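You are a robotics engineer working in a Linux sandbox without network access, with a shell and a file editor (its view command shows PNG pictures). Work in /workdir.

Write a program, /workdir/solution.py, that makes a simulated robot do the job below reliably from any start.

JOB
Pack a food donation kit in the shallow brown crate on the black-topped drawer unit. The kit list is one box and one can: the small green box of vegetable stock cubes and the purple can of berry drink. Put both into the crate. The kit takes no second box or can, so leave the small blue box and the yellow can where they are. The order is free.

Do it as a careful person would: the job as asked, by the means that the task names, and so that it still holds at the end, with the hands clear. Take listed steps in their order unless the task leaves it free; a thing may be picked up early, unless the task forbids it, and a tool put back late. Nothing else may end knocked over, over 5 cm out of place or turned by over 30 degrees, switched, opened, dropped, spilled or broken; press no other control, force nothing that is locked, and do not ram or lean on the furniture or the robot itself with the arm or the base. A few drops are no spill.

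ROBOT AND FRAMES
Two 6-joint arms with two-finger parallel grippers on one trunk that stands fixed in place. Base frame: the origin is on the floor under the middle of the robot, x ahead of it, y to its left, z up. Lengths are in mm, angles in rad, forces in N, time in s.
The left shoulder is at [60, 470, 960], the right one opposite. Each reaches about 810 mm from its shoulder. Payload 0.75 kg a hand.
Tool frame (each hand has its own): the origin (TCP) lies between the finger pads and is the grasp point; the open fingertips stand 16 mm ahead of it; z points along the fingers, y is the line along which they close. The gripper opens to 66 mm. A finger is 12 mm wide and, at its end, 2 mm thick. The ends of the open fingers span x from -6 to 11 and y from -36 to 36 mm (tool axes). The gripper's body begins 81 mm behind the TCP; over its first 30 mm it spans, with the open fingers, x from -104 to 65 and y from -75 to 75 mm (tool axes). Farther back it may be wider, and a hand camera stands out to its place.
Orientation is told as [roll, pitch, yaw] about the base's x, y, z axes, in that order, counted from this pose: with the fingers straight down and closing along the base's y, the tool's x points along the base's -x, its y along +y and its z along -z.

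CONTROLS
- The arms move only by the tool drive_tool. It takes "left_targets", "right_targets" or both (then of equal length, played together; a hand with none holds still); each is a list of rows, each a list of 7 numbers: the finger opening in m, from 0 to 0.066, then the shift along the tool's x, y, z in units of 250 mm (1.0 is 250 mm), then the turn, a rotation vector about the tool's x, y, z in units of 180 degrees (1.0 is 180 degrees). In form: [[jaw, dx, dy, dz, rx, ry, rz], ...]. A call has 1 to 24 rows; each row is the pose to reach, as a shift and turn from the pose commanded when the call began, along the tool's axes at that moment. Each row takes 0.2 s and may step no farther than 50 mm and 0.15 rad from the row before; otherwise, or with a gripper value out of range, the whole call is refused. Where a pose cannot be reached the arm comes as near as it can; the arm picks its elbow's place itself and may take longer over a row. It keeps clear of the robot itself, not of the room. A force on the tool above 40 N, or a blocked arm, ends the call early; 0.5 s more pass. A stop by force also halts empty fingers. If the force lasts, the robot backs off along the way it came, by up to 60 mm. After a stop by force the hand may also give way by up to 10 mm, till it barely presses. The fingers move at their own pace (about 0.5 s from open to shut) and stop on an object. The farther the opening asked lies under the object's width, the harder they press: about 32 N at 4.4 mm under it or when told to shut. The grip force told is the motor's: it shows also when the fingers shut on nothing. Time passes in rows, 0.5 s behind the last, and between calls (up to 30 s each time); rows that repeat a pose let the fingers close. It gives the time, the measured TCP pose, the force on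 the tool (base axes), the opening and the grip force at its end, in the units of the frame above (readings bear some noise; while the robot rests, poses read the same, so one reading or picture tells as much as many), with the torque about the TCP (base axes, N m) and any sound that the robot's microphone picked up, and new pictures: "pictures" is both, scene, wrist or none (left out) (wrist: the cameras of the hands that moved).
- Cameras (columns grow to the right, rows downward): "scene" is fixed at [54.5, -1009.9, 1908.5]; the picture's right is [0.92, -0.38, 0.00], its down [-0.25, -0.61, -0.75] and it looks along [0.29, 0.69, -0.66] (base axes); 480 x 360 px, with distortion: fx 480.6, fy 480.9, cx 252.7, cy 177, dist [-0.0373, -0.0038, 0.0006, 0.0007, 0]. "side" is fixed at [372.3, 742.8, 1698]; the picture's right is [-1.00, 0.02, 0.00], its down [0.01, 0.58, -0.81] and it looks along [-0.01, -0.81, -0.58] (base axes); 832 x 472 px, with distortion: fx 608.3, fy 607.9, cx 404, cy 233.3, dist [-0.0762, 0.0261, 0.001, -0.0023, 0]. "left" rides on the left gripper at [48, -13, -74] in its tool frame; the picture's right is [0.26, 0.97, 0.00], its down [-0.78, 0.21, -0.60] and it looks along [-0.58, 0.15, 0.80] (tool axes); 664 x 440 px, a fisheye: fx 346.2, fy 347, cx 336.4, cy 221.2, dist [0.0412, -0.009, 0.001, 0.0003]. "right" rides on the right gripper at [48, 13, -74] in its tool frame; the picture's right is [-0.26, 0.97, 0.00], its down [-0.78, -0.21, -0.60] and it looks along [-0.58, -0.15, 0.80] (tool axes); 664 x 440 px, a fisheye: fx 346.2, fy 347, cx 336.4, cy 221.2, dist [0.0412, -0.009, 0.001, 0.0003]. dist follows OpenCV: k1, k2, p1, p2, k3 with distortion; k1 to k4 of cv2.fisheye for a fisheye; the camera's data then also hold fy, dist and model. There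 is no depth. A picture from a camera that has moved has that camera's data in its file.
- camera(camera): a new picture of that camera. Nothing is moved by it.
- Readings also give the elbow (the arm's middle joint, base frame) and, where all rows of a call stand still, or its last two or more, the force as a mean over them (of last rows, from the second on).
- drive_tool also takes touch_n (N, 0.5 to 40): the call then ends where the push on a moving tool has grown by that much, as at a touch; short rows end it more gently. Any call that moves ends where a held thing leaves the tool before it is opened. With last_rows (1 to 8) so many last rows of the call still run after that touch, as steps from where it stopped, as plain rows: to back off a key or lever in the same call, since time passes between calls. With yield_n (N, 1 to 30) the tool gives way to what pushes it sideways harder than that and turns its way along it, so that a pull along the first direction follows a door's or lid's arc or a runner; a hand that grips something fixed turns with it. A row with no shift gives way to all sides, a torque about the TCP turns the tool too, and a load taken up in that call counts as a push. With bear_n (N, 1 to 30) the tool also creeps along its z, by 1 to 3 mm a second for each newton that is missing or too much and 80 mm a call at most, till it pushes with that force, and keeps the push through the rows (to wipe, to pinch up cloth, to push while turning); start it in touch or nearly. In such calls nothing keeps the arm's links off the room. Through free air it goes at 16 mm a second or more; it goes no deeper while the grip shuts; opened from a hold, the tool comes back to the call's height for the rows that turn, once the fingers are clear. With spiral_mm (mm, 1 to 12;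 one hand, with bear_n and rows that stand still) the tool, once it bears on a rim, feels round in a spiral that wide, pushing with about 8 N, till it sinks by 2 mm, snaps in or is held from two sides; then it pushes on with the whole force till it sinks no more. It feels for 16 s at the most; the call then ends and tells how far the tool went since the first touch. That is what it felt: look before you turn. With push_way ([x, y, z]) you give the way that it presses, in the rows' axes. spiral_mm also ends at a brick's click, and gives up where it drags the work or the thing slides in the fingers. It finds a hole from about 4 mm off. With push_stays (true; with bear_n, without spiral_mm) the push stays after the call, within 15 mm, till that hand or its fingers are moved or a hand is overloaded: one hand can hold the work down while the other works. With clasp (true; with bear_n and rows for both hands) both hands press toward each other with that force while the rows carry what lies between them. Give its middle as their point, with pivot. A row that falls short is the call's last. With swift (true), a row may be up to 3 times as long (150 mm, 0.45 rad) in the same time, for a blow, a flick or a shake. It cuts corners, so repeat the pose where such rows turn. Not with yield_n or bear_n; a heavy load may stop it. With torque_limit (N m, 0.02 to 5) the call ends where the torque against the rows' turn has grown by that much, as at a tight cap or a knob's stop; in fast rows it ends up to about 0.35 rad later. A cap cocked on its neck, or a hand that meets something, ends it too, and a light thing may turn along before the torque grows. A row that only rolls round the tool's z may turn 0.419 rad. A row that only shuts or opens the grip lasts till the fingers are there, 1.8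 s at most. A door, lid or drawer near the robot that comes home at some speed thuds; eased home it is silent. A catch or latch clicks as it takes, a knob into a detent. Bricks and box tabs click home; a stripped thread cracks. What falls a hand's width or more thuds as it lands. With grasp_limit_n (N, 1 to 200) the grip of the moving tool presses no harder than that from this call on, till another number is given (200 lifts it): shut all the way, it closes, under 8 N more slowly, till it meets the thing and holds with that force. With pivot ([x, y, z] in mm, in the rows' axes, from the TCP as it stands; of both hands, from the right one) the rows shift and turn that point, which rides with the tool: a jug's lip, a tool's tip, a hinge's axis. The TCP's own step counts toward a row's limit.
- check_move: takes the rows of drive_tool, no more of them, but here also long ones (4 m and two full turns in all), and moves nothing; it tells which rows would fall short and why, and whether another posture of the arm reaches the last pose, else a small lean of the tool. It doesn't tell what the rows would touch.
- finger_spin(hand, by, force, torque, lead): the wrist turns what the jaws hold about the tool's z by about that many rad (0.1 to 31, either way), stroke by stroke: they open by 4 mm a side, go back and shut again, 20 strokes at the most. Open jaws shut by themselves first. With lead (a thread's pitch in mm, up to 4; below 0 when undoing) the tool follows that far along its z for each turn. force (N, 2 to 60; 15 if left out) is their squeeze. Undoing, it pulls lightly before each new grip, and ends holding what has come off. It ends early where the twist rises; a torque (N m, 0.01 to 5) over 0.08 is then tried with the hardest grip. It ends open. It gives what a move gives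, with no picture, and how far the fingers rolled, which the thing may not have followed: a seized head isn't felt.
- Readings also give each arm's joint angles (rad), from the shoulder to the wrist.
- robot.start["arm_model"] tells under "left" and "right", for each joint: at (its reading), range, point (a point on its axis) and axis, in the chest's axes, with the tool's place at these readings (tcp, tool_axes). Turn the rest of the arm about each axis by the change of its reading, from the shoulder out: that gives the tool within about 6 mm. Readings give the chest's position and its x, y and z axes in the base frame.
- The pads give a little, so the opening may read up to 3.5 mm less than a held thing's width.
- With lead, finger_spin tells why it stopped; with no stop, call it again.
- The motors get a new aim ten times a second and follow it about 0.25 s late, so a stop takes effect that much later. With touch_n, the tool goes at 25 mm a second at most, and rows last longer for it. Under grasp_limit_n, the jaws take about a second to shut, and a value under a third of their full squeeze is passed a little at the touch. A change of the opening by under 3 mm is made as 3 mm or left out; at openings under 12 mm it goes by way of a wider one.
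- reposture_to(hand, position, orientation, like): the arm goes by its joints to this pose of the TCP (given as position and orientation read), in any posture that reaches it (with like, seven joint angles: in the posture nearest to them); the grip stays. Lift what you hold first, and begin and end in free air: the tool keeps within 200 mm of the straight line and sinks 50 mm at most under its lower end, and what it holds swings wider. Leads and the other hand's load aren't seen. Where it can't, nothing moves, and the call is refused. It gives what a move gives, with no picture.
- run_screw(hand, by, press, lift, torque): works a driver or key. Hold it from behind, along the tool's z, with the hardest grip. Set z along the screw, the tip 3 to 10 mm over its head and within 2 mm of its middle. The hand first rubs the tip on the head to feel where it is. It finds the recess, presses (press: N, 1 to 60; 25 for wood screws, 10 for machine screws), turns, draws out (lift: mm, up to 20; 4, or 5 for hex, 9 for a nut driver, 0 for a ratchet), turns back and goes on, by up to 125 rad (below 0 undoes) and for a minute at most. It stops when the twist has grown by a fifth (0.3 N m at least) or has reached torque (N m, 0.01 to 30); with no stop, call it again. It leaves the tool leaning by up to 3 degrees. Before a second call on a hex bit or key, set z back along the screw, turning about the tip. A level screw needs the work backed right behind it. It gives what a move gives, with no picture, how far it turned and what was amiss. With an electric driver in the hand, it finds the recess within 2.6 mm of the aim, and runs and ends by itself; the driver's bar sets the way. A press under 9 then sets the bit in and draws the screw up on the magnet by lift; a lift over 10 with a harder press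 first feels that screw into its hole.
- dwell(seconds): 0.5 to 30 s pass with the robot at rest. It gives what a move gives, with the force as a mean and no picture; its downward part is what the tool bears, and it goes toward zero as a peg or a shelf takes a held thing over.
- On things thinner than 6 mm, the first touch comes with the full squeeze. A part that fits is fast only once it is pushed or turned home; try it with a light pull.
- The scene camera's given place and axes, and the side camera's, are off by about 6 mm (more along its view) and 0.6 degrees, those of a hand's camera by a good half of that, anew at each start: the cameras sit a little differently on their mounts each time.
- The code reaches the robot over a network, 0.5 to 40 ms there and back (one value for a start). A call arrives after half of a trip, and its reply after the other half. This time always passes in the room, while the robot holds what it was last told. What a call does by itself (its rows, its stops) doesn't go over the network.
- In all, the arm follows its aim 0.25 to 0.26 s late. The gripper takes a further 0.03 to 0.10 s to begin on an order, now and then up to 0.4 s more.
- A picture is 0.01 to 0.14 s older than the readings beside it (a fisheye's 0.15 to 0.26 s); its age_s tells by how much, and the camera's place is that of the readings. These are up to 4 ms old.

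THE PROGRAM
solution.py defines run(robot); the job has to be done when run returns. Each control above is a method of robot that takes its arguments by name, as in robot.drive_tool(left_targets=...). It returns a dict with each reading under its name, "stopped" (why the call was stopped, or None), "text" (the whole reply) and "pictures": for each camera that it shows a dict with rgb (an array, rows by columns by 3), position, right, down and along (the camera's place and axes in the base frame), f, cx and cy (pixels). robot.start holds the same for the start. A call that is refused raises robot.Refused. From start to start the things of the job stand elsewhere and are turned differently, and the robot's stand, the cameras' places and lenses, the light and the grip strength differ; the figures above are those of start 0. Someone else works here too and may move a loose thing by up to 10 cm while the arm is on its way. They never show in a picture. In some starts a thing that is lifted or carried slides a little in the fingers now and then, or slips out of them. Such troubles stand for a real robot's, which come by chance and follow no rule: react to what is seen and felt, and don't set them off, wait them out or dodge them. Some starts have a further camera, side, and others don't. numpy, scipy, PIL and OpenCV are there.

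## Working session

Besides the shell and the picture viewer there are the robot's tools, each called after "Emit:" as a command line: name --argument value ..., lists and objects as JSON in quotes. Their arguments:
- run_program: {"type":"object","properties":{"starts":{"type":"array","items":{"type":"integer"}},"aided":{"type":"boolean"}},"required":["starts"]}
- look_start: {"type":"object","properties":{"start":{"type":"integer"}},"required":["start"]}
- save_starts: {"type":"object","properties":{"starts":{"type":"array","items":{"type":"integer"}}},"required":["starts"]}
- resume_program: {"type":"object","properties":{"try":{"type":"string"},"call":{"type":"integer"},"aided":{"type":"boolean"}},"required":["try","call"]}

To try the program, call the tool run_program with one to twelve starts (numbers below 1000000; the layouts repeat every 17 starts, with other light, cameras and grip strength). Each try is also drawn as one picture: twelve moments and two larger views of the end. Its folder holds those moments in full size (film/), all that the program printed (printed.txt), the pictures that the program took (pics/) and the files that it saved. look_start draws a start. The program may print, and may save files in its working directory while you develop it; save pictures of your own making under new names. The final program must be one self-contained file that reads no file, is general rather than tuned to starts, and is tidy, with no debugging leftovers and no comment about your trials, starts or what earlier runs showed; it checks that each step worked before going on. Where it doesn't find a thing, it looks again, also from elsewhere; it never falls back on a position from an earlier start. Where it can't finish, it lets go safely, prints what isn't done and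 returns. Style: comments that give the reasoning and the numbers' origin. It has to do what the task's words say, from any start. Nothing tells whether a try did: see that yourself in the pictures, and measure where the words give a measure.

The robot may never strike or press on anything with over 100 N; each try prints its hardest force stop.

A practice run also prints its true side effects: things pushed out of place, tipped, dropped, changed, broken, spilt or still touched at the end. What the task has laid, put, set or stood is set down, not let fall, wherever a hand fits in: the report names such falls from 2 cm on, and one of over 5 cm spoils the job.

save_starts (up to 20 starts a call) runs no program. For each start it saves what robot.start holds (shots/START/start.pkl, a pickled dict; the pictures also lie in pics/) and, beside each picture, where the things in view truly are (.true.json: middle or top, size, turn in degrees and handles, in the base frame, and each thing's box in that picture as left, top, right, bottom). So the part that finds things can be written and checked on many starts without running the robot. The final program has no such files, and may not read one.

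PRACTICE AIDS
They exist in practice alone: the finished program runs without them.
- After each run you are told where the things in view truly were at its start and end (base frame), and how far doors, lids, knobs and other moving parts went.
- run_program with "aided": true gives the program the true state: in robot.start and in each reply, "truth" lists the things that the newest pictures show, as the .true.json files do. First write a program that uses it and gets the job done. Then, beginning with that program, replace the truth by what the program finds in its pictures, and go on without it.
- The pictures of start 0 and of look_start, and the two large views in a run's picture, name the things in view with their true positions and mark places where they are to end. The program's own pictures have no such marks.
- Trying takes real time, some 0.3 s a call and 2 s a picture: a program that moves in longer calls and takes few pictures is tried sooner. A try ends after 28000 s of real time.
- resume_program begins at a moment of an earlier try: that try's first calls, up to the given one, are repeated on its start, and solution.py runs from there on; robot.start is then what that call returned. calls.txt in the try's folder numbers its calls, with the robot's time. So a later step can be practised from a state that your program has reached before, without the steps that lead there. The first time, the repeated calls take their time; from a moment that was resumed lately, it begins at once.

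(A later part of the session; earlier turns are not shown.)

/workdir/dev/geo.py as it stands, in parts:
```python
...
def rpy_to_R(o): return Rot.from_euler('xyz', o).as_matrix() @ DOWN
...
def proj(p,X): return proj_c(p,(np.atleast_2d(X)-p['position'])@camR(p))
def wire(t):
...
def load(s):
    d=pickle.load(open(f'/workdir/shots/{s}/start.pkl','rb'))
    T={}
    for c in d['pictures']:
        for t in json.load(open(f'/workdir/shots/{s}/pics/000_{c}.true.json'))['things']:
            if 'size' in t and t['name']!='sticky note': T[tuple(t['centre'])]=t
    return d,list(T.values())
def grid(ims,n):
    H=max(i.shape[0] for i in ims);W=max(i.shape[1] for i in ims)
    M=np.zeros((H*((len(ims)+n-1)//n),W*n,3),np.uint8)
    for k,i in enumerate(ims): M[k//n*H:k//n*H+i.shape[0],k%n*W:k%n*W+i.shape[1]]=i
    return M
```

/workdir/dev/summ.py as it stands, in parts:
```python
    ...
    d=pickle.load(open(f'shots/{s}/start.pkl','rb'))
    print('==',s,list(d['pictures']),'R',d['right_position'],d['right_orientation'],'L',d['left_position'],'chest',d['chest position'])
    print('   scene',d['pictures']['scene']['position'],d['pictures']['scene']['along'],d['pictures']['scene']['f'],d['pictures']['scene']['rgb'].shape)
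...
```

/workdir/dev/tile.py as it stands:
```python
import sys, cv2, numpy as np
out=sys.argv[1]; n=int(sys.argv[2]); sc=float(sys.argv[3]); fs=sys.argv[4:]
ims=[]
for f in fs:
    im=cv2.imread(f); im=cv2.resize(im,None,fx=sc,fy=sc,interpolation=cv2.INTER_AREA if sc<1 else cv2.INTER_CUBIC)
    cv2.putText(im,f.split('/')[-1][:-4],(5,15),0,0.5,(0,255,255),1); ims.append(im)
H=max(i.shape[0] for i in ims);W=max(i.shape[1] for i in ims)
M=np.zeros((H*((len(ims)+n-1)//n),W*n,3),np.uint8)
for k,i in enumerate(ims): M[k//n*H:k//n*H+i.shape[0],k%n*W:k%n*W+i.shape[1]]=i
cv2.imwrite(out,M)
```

```bash
cd /workdir/dev; cat > o2.py <<'E'
from geo import *
import os
for s in range(17,57):
    d,T=load(s); d0,T0=load(s%17)
    a=sorted((t['name'],t['centre'],t['yaw']) for t in T); b=sorted((t['name'],t['centre'],t['yaw']) for t in T0)
    p=d['pictures']['scene']
    print(s,a==b,[c[:2] for c in d['pictures']],p['position'],p['f'],d['right_position'],d['left_position'], {tuple(t['size']) for t in T}=={tuple(t['size']) for t in T0})
E
python3 o2.py; cd ../runs/003_start0/pics; ls *right.png | head -12 | tr '\n' ' '; f=($(ls *right.png)); python3 ../../../dev/tile.py ../../../dev/t.png 3 0.8 ${f[2]} ${f[3]} ${f[25]} ${f[30]} ../film/$(ls ../film | sed -n 9p) ../film/$(ls ../film | sed -n 11p); ls ../film
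```

```text
17 True ['sc', 'ri', 'le', 'si'] [-384.3 -297.5 1600.9] 416.6 [287.7, -304.3, 1163.5] [300.3, 470.5, 1160.1] True
18 True ['sc', 'ri', 'le', 'si'] [-372.5 -251.9 1668.1] 480.6 [291.3, -300.4, 1162.9] [300.5, 470.5, 1158.1] True
19 True ['sc', 'ri', 'le', 'si'] [ 147.2 -681.9 1799.5] 465.3 [290.1, -203.8, 1161.8] [299.9, 470.1, 1158.1] True
20 False ['sc', 'ri', 'le', 'si'] [ 228.2 -745.2 1667.7] 418.8 [285.6, -209.5, 1162.5] [276.8, 88.7, 1161.0] True
21 True ['sc', 'ri', 'le', 'si'] [ 483.5  626.4 1809.3] 480.6 [280.2, -216.9, 1162.5] [300.9, 470.3, 1159.2] True
22 True ['sc', 'ri', 'le', 'si'] [ 516.6  611.9 1806.5] 420.8 [302.2, -185.4, 1161.8] [300.4, 470.1, 1158.1] True
23 True ['sc', 'ri', 'le', 'si'] [ 361.4  618.8 1822.3] 480.6 [297.0, -294.2, 1163.0] [300.5, 470.3, 1158.8] True
24 True ['sc', 'ri', 'le', 'si'] [ 139.  -698.  1785.4] 350.0 [300.2, -469.8, 1158.2] [276.9, 355.9, 1163.3] True
25 True ['sc', 'ri', 'le', 'si'] [ 140.2  570.7 1850.9] 480.6 [269.8, -229.1, 1161.9] [300.1, 470.3, 1158.3] True
26 False ['sc', 'ri', 'le', 'si'] [ 411.4  719.6 1729.9] 480.6 [285.7, -306.4, 1162.8] [300.4, 470.3, 1159.2] True
27 True ['sc', 'ri', 'le', 'si'] [ 461.5  653.1 1776.9] 480.6 [319.1, -329.9, 1163.0] [300.3, 470.1, 1159.7] True
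28 True ['sc', 'ri', 'le', 'si'] [ 229.7  778.6 1651.7] 480.6 [286.0, -208.5, 1161.8] [300.2, 470.4, 1158.6] True
29 False ['sc', 'ri', 'le', 'si'] [ 252.4 -687.2 1723.6] 427.0 [306.9, -177.6, 1184.0] [277.7, 85.4, 1160.9] True
30 True ['sc', 'ri', 'le', 'si'] [ 224.6 -705.  1850.6] 444.9 [280.9, -215.9, 1162.0] [300.6, 470.5, 1158.5] True
31 True ['sc', 'ri', 'le', 'si'] [ 362.9  967.3 1954.3] 480.6 [305.9, -286.0, 1162.7] [300.4, 470.1, 1159.2] True
32 False ['sc', 'ri', 'le', 'si'] [  24.3 -747.4 1667.1] 480.6 [290.5, -203.2, 1162.4] [300.2, 470.4, 1158.4] True
33 True ['sc', 'ri', 'le', 'si'] [ 179.8 -745.6 1704.9] 440.7 [270.2, -229.5, 1162.7] [300.1, 469.9, 1158.6] True
34 False ['sc', 'ri', 'le', 'si'] [1030.4   15.2 1851.9] 417.8 [276.2, -314.7, 1163.0] [299.9, 470.5, 1159.6] True
35 True ['sc', 'ri', 'le', 'si'] [ 246.8  588.7 1825.5] 480.6 [286.5, -305.1, 1163.3] [300.4, 470.6, 1158.4] True
36 True ['sc', 'ri', 'le', 'si'] [ 175.1 -531.6 1926.8] 419.1 [270.0, -229.8, 1186.5] [300.5, 470.0, 1183.0] True
37 True ['sc', 'ri', 'le', 'si'] [  21.   704.8 1607.9] 447.1 [295.7, -195.0, 1162.3] [300.3, 469.8, 1159.9] True
38 True ['sc', 'ri', 'le', 'si'] [ 419.5  889.6 2045.2] 480.6 [312.0, -278.9, 1162.7] [300.8, 470.4, 1159.4] True
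39 True ['sc', 'ri', 'le', 'si'] [ 279.5  680.1 1740.6] 480.6 [275.8, -222.4, 1162.9] [300.3, 470.1, 1158.6] True
40 True ['sc', 'ri', 'le', 'si'] [ 156.9  817.  2086.9] 480.6 [345.4, -386.1, 1162.9] [300.5, 470.4, 1159.0] True
41 True ['sc', 'ri', 'le', 'si'] [ 293.5 -724.2 1799.5] 480.6 [300.5, -469.6, 1158.2] [356.6, 446.7, 1163.3] True
42 True ['sc', 'ri', 'le', 'si'] [ 508.1  572.3 1892.5] 480.6 [305.2, -286.3, 1162.6] [300.0, 470.4, 1159.2] True
43 True ['sc', 'ri', 'le', 'si'] [ 106.7 -880.9 1601.9] 480.6 [298.6, -355.0, 1163.0] [299.9, 470.5, 1159.2] True
44 True ['sc', 'ri', 'le', 'si'] [ 281.8  625.3 1808.6] 480.6 [281.9, -310.2, 1195.6] [300.9, 470.4, 1193.0] True
45 False ['sc', 'ri', 'le', 'si'] [ 299.4 -620.4 1836.8] 444.7 [296.5, -192.6, 1161.7] [300.0, 470.6, 1158.2] True
46 False ['sc', 'ri', 'le', 'si'] [ 544.3  448.1 1828.5] 480.6 [301.1, -186.2, 1162.7] [278.0, 84.9, 1161.2] True
47 True ['sc', 'ri', 'le', 'si'] [-392.  -367.2 1627.2] 452.7 [294.0, -297.8, 1162.6] [300.8, 470.4, 1158.8] True
48 True ['sc', 'ri', 'le', 'si'] [ 953.9   62.  1882.5] 413.2 [314.7, -276.2, 1162.4] [300.6, 470.3, 1159.1] True
49 True ['sc', 'ri', 'le', 'si'] [ 931.3  248.7 1903.9] 369.7 [275.5, -222.6, 1162.9] [300.3, 470.2, 1158.4] True
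50 True ['sc', 'ri', 'le', 'si'] [ 524.1  769.8 1647.9] 458.2 [270.9, -229.0, 1163.1] [300.4, 469.9, 1159.2] True
51 False ['sc', 'ri', 'le', 'si'] [ 321.8  749.3 1684. ] 480.6 [317.1, -379.3, 1163.4] [299.9, 470.4, 1159.9] True
52 False ['sc', 'ri', 'le', 'si'] [-265.5 -472.3 1665.2] 449.6 [280.4, -310.5, 1163.2] [299.9, 470.7, 1158.3] True
53 True ['sc', 'ri', 'le', 'si'] [ 212.5  528.8 1906.1] 480.6 [286.8, -208.6, 1162.2] [300.3, 470.2, 1158.4] True
54 False ['sc', 'ri', 'le', 'si'] [ 341.8  575.  1858.9] 480.6 [297.9, -192.3, 1162.2] [300.6, 469.7, 1159.6] True
55 True ['sc', 'ri', 'le', 'si'] [ 259.6  612.1 1810.4] 480.6 [328.2, -341.6, 1163.1] [300.9, 470.2, 1159.5] True
56 True ['sc', 'ri', 'le', 'si'] [ -91.8 -312.5 1865.4] 480.6 [292.0, -200.9, 1162.3] [300.4, 469.9, 1158.1] True
000_right.png 001_right.png 007_right.png 010_right.png 012_right.png 015_right.png 018_right.png 020_right.png 022_right.png 025_right.png 028_right.png 030_right.png 00_0s.png
01_5s.png
02_10s.png
03_16s.png
04_22s.png
05_29s.png
06_35s.png
07_41s.png
08_47s.png
09_53s.png
10_58s.png
11_62s.png
```

View /workdir/dev/t.png

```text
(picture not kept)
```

```bash
cd /workdir/dev; cat > o3.py <<'E'
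from geo import *
for s in (20,26,29,32,34):
    d,T=load(s); d0,T0=load(s%17)
    print(s,sorted((t['name'][:5],t['centre'][:2],t['yaw']) for t in T)); print('  ',sorted((t['name'][:5],t['centre'][:2],t['yaw']) for t in T0))
ims=[]
for s in range(17,57):
    d,T=load(s)
    for c in ('scene','side'):
        p=d['pictures'][c]
        P=proj(p,np.array([t['centre'] for t in T if 'tray' not in t['name']]+[t['centre'] for t in T if 'tray' in t['name']],float)); m=P.mean(0)
        k=p['f']/np.linalg.norm(p['position']-T[0]['centre'])*330
        im=cv2.getRectSubPix(p['rgb'][:,:,::-1].copy(),(int(2*k),int(1.5*k)),tuple(map(float,m)))
        im=cv2.resize(im,(200,150),interpolation=cv2.INTER_AREA); cv2.putText(im,f'{s}{c[:2]}',(2,12),0,.45,(0,255,255),1); ims.append(im)
cv2.imwrite('t.png',grid(ims,10))
E
python3 o3.py
```

```text
20 [('drink', [264.0, -156.0], -6.0), ('drink', [555.0, -380.0], -166.0), ('onion', [631.0, -8.0], 40.0), ('stock', [354.0, -54.0], -76.0), ('stock', [579.0, -234.0], -165.0)]
   [('drink', [264.0, -156.0], -6.0), ('drink', [555.0, -379.0], -166.0), ('onion', [631.0, -8.0], 40.0), ('stock', [354.0, -54.0], -76.0), ('stock', [579.0, -234.0], -165.0)]
26 [('drink', [371.0, -231.0], -2.0), ('drink', [606.0, -496.0], 34.0), ('onion', [606.0, -141.0], 47.0), ('stock', [461.0, -273.0], -45.0), ('stock', [708.0, -385.0], 58.0)]
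   [('drink', [371.0, -230.0], -2.0), ('drink', [606.0, -495.0], 34.0), ('onion', [606.0, -140.0], 47.0), ('stock', [461.0, -273.0], -45.0), ('stock', [708.0, -385.0], 58.0)]
29 [('drink', [258.0, -166.0], 41.0), ('drink', [423.0, -293.0], -166.0), ('onion', [612.0, 18.0], -133.0), ('stock', [404.0, -75.0], -135.0), ('stock', [530.0, -198.0], 43.0)]
   [('drink', [258.0, -166.0], 41.0), ('drink', [423.0, -293.0], -166.0), ('onion', [612.0, 18.0], -133.0), ('stock', [404.0, -76.0], -135.0), ('stock', [530.0, -198.0], 43.0)]
32 [('drink', [406.0, -283.0], -150.0), ('drink', [615.0, -454.0], -123.0), ('onion', [660.0, -54.0], 44.0), ('stock', [460.0, -123.0], -1.0), ('stock', [621.0, -271.0], 166.0)]
   [('drink', [406.0, -283.0], -150.0), ('drink', [615.0, -454.0], -123.0), ('onion', [660.0, -54.0], 44.0), ('stock', [460.0, -123.0], -1.0), ('stock', [621.0, -272.0], 166.0)]
34 [('drink', [295.0, -186.0], -146.0), ('drink', [475.0, -423.0], -143.0), ('onion', [629.0, -97.0], 54.0), ('stock', [369.0, -260.0], -84.0), ('stock', [500.0, -310.0], -110.0)]
   [('drink', [295.0, -186.0], -146.0), ('drink', [475.0, -423.0], -143.0), ('onion', [629.0, -98.0], 54.0), ('stock', [369.0, -260.0], -84.0), ('stock', [500.0, -310.0], -110.0)]
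```

View /workdir/dev/t.png

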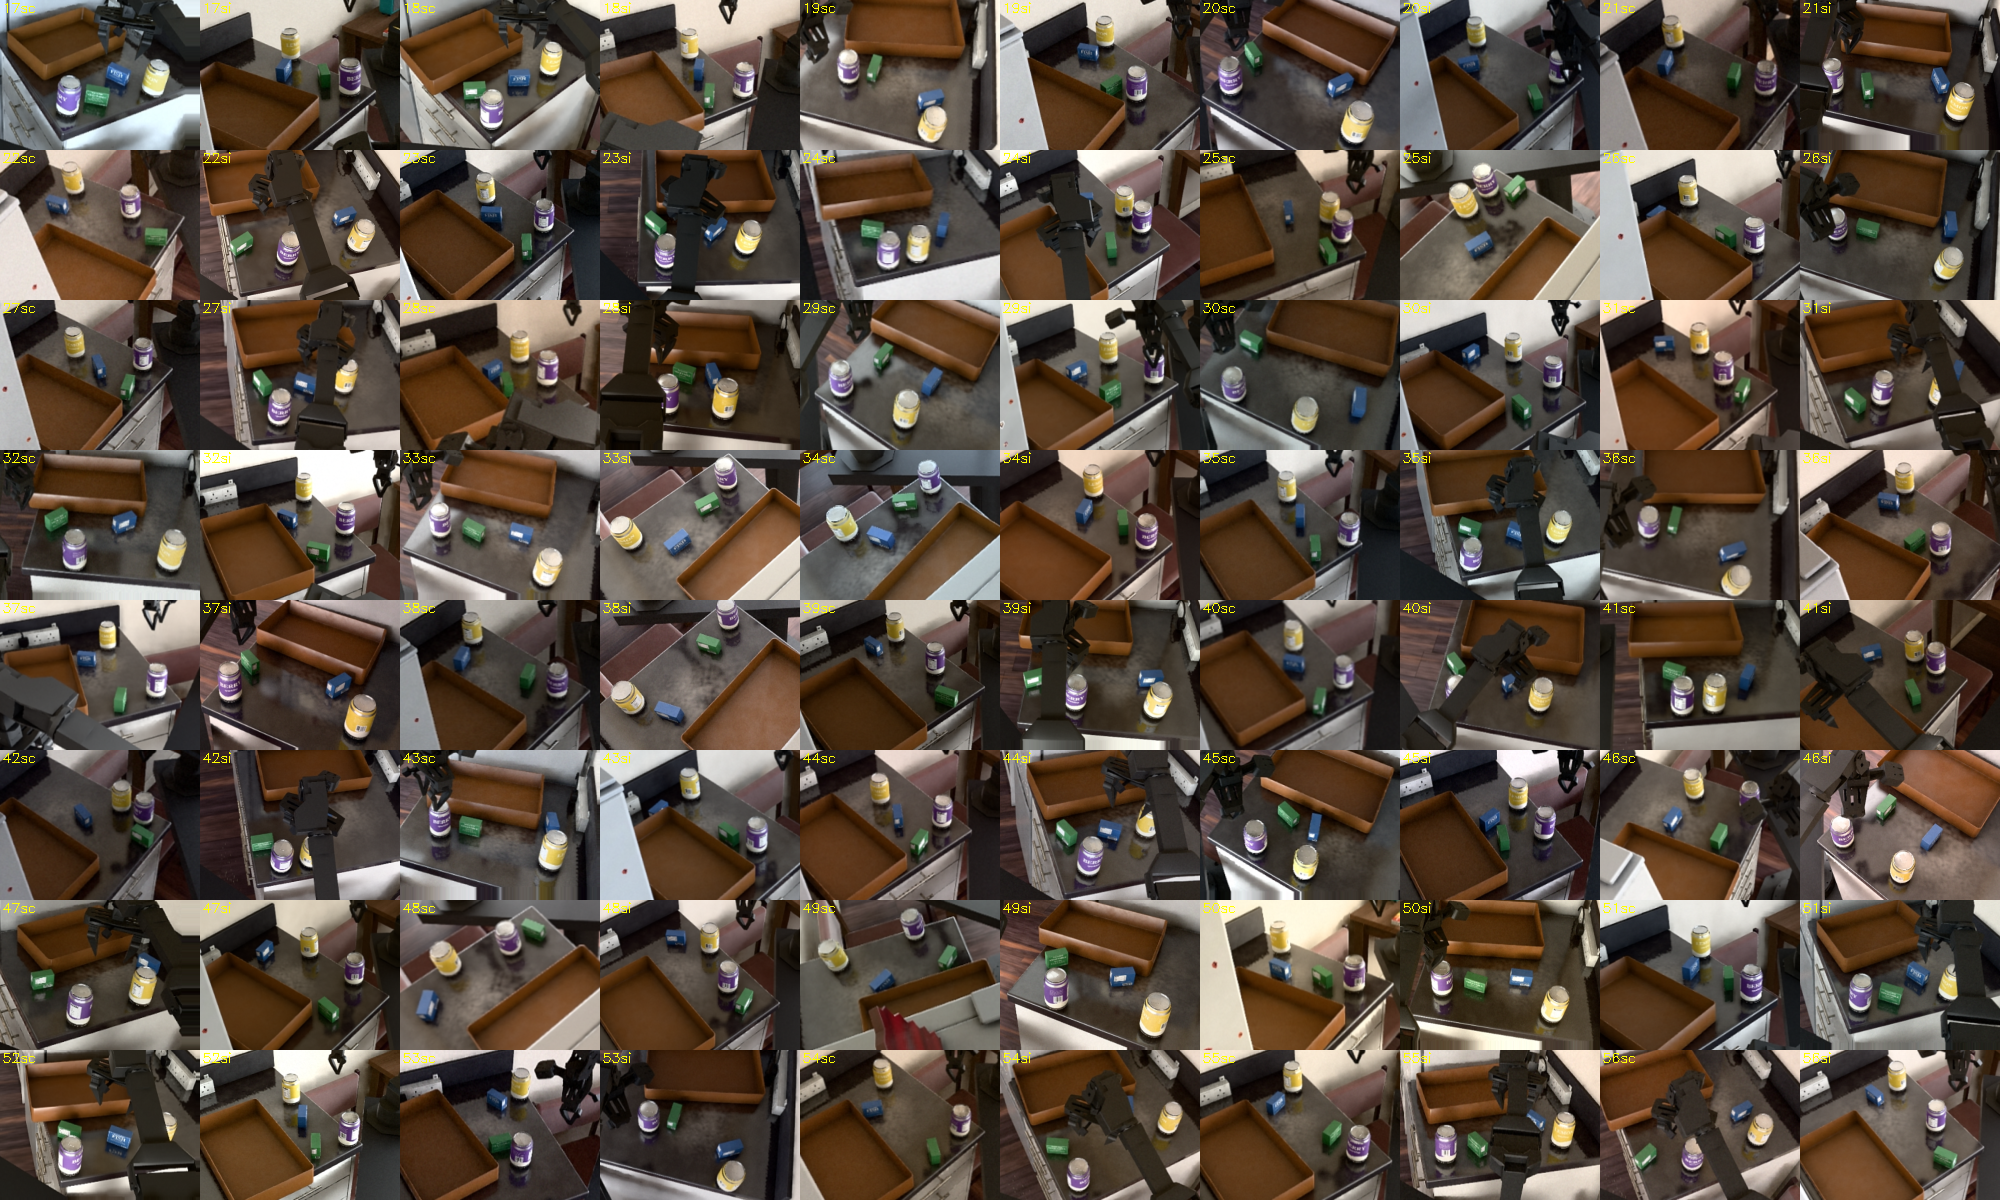

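```bash
cd /workdir/dev; cat >> geo.py <<'E'
def named(T,d):
    """label truth by colour: the wanted ones are identified through the fixed pictures"""
    out={}
    out['crate']=[t for t in T if 'tray' in t['name']][0]
    for nm,(a,b),key in (('can',('purple','yellow'),lambda t:t['centre'][0]),('box',('green','blue'),lambda t:t['centre'][0])):
        L=sorted([t for t in T if nm in t['name']],key=key); out[a],out[b]=L
    return out
E
cat > o4.py <<'E'
from geo import *
def wb(rgb):
    f=rgb.astype(np.float32); g=np.ones(3,np.float32)
    for lim in (0.3,0.2,0.15):
        x=f[::4,::4].reshape(-1,3)*g; mx=x.max(1); mn=x.min(1)
        ok=(mx-mn<lim*mx)&(mx>30)&(f[::4,::4].reshape(-1,3).max(1)<245)
        m=np.median(x[ok]/x[ok].mean(1,keepdims=True),0); g=g/m
    return f*g,g
S={}
G=[]
for s in range(57):
    d,T=load(s); N=named(T,d)
    for c in ('scene','side','left' if s%17==7 else 'right'):
        p=d['pictures'][c]; f,g=wb(p['rgb']); G.append(g)
        hsv=cv2.cvtColor(cv2.GaussianBlur(f,(0,0),.8)/255,cv2.COLOR_RGB2HSV)
        for n,t in N.items():
            m=np.zeros(f.shape[:2],np.uint8); P=np.vstack([proj(p,w) for w in wire(t)])
            cv2.fillConvexPoly(m,cv2.convexHull(P.astype(np.int32)),1); m=cv2.erode(m,np.ones((5,5)))
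            x=hsv[m>0]; 
            lo,hi={'crate':(0,60),'purple':(240,330),'green':(70,180),'blue':(180,250),'yellow':(35,75)}[n]
            x=x[(x[:,1]>.2)&(x[:,0]>lo)&(x[:,0]<hi)&(x[:,2]>.08)]
            if len(x)>max(20,0.2*m.sum()): S.setdefault((n,c in('scene','side')),[]).append(np.r_[np.median(x,0),s])
np.set_printoptions(precision=2)
print(np.percentile(G,[0,50,100],axis=0))
for k,v in sorted(S.items()):
    v=np.array(v); print(k,len(v),'H',np.percentile(v[:,0],[0,5,50,95,100]),'S',np.percentile(v[:,1],[0,5,50,100]),'V',np.percentile(v[:,2],[0,5,50,100]))
E
python3 o4.py
```

```text
[[0.83 0.98 0.93]
 [0.95 1.   1.05]
 [1.08 1.03 1.23]]
('blue', False) 52 H [214.78 215.4  216.96 217.97 218.75] S [0.42 0.46 0.51 0.62] V [0.4  0.5  0.62 1.02]
('blue', True) 112 H [211.9  213.53 215.73 217.54 218.86] S [0.41 0.44 0.53 0.7 ] V [0.19 0.3  0.45 0.84]
('crate', False) 57 H [25.64 26.37 28.58 31.52 33.86] S [0.46 0.55 0.65 0.75] V [0.13 0.26 0.36 0.59]
('crate', True) 114 H [23.57 26.15 28.45 31.47 32.08] S [0.45 0.58 0.74 0.87] V [0.21 0.25 0.32 0.5 ]
('green', False) 53 H [124.94 129.89 137.51 144.76 147.69] S [0.32 0.33 0.37 0.44] V [0.39 0.43 0.55 0.94]
('green', True) 114 H [108.39 116.26 129.03 138.1  142.86] S [0.3  0.33 0.4  0.67] V [0.18 0.27 0.41 0.7 ]
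('purple', False) 17 H [252.7  253.42 256.6  271.28 275.07] S [0.33 0.34 0.41 0.55] V [0.37 0.4  0.76 1.05]
('purple', True) 111 H [257.9  261.86 269.52 279.87 288.38] S [0.3  0.33 0.41 0.62] V [0.22 0.29 0.47 0.85]
('yellow', False) 44 H [37.89 45.16 51.78 59.01 68.77] S [0.26 0.28 0.39 0.53] V [0.12 0.67 0.83 0.98]
('yellow', True) 113 H [38.5  44.08 48.22 50.9  56.05] S [0.23 0.33 0.46 0.62] V [0.15 0.45 0.71 0.99]
```

```bash
cd /workdir/dev; cat > o5.py <<'E'
from geo import *
A=[]
for s in range(57):
    d,T=load(s); A.append(d['pictures']['right']['rgb'][:,:,::-1].astype(np.float32))
    A.append(d['pictures']['left']['rgb'][:,::-1,::-1].astype(np.float32)) if 0 else None
m=np.mean(A,0); im=np.clip((m/255)**.7*255,0,255).astype(np.uint8)
im=cv2.resize(im,None,fx=2,fy=2,interpolation=cv2.INTER_CUBIC)
for x in range(0,664,50): cv2.line(im,(2*x,0),(2*x,8),(0,255,255)); cv2.putText(im,str(x),(2*x+2,20),0,.4,(0,255,255))
for y in range(0,440,50): cv2.line(im,(0,2*y),(8,2*y),(0,255,255)); cv2.putText(im,str(y),(10,2*y+4),0,.4,(0,255,255))
d,T=load(0); p=dict(d['pictures']['right']); p['position']=np.array([48.2,12.8,-74.2]); R=rpy_to_R(d['right_orientation'])
for k in('right','down','along'): p[k]=R.T@p[k]
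for sg in(-1,1):
    for x in(-6,6):
        P=proj(p,np.array([[x,sg*33,z] for z in range(16,-70,-10)],float))
        for q in P: cv2.circle(im,(int(q[0]*2+1),int(q[1]*2+1)),2,(0,0,255) if x<0 else (0,255,0),-1)
side=cv2.imread('../shots/13/pics/000_scene.png')[20:160,220:340]
side=cv2.resize((np.clip((side/255.)**.55,0,1)*255).astype(np.uint8),None,fx=880/140,fy=880/140,interpolation=cv2.INTER_CUBIC)
cv2.imwrite('t.png',np.hstack([im,side[:880,:660]]))
E
python3 o5.py
```

```text
(no output)
```

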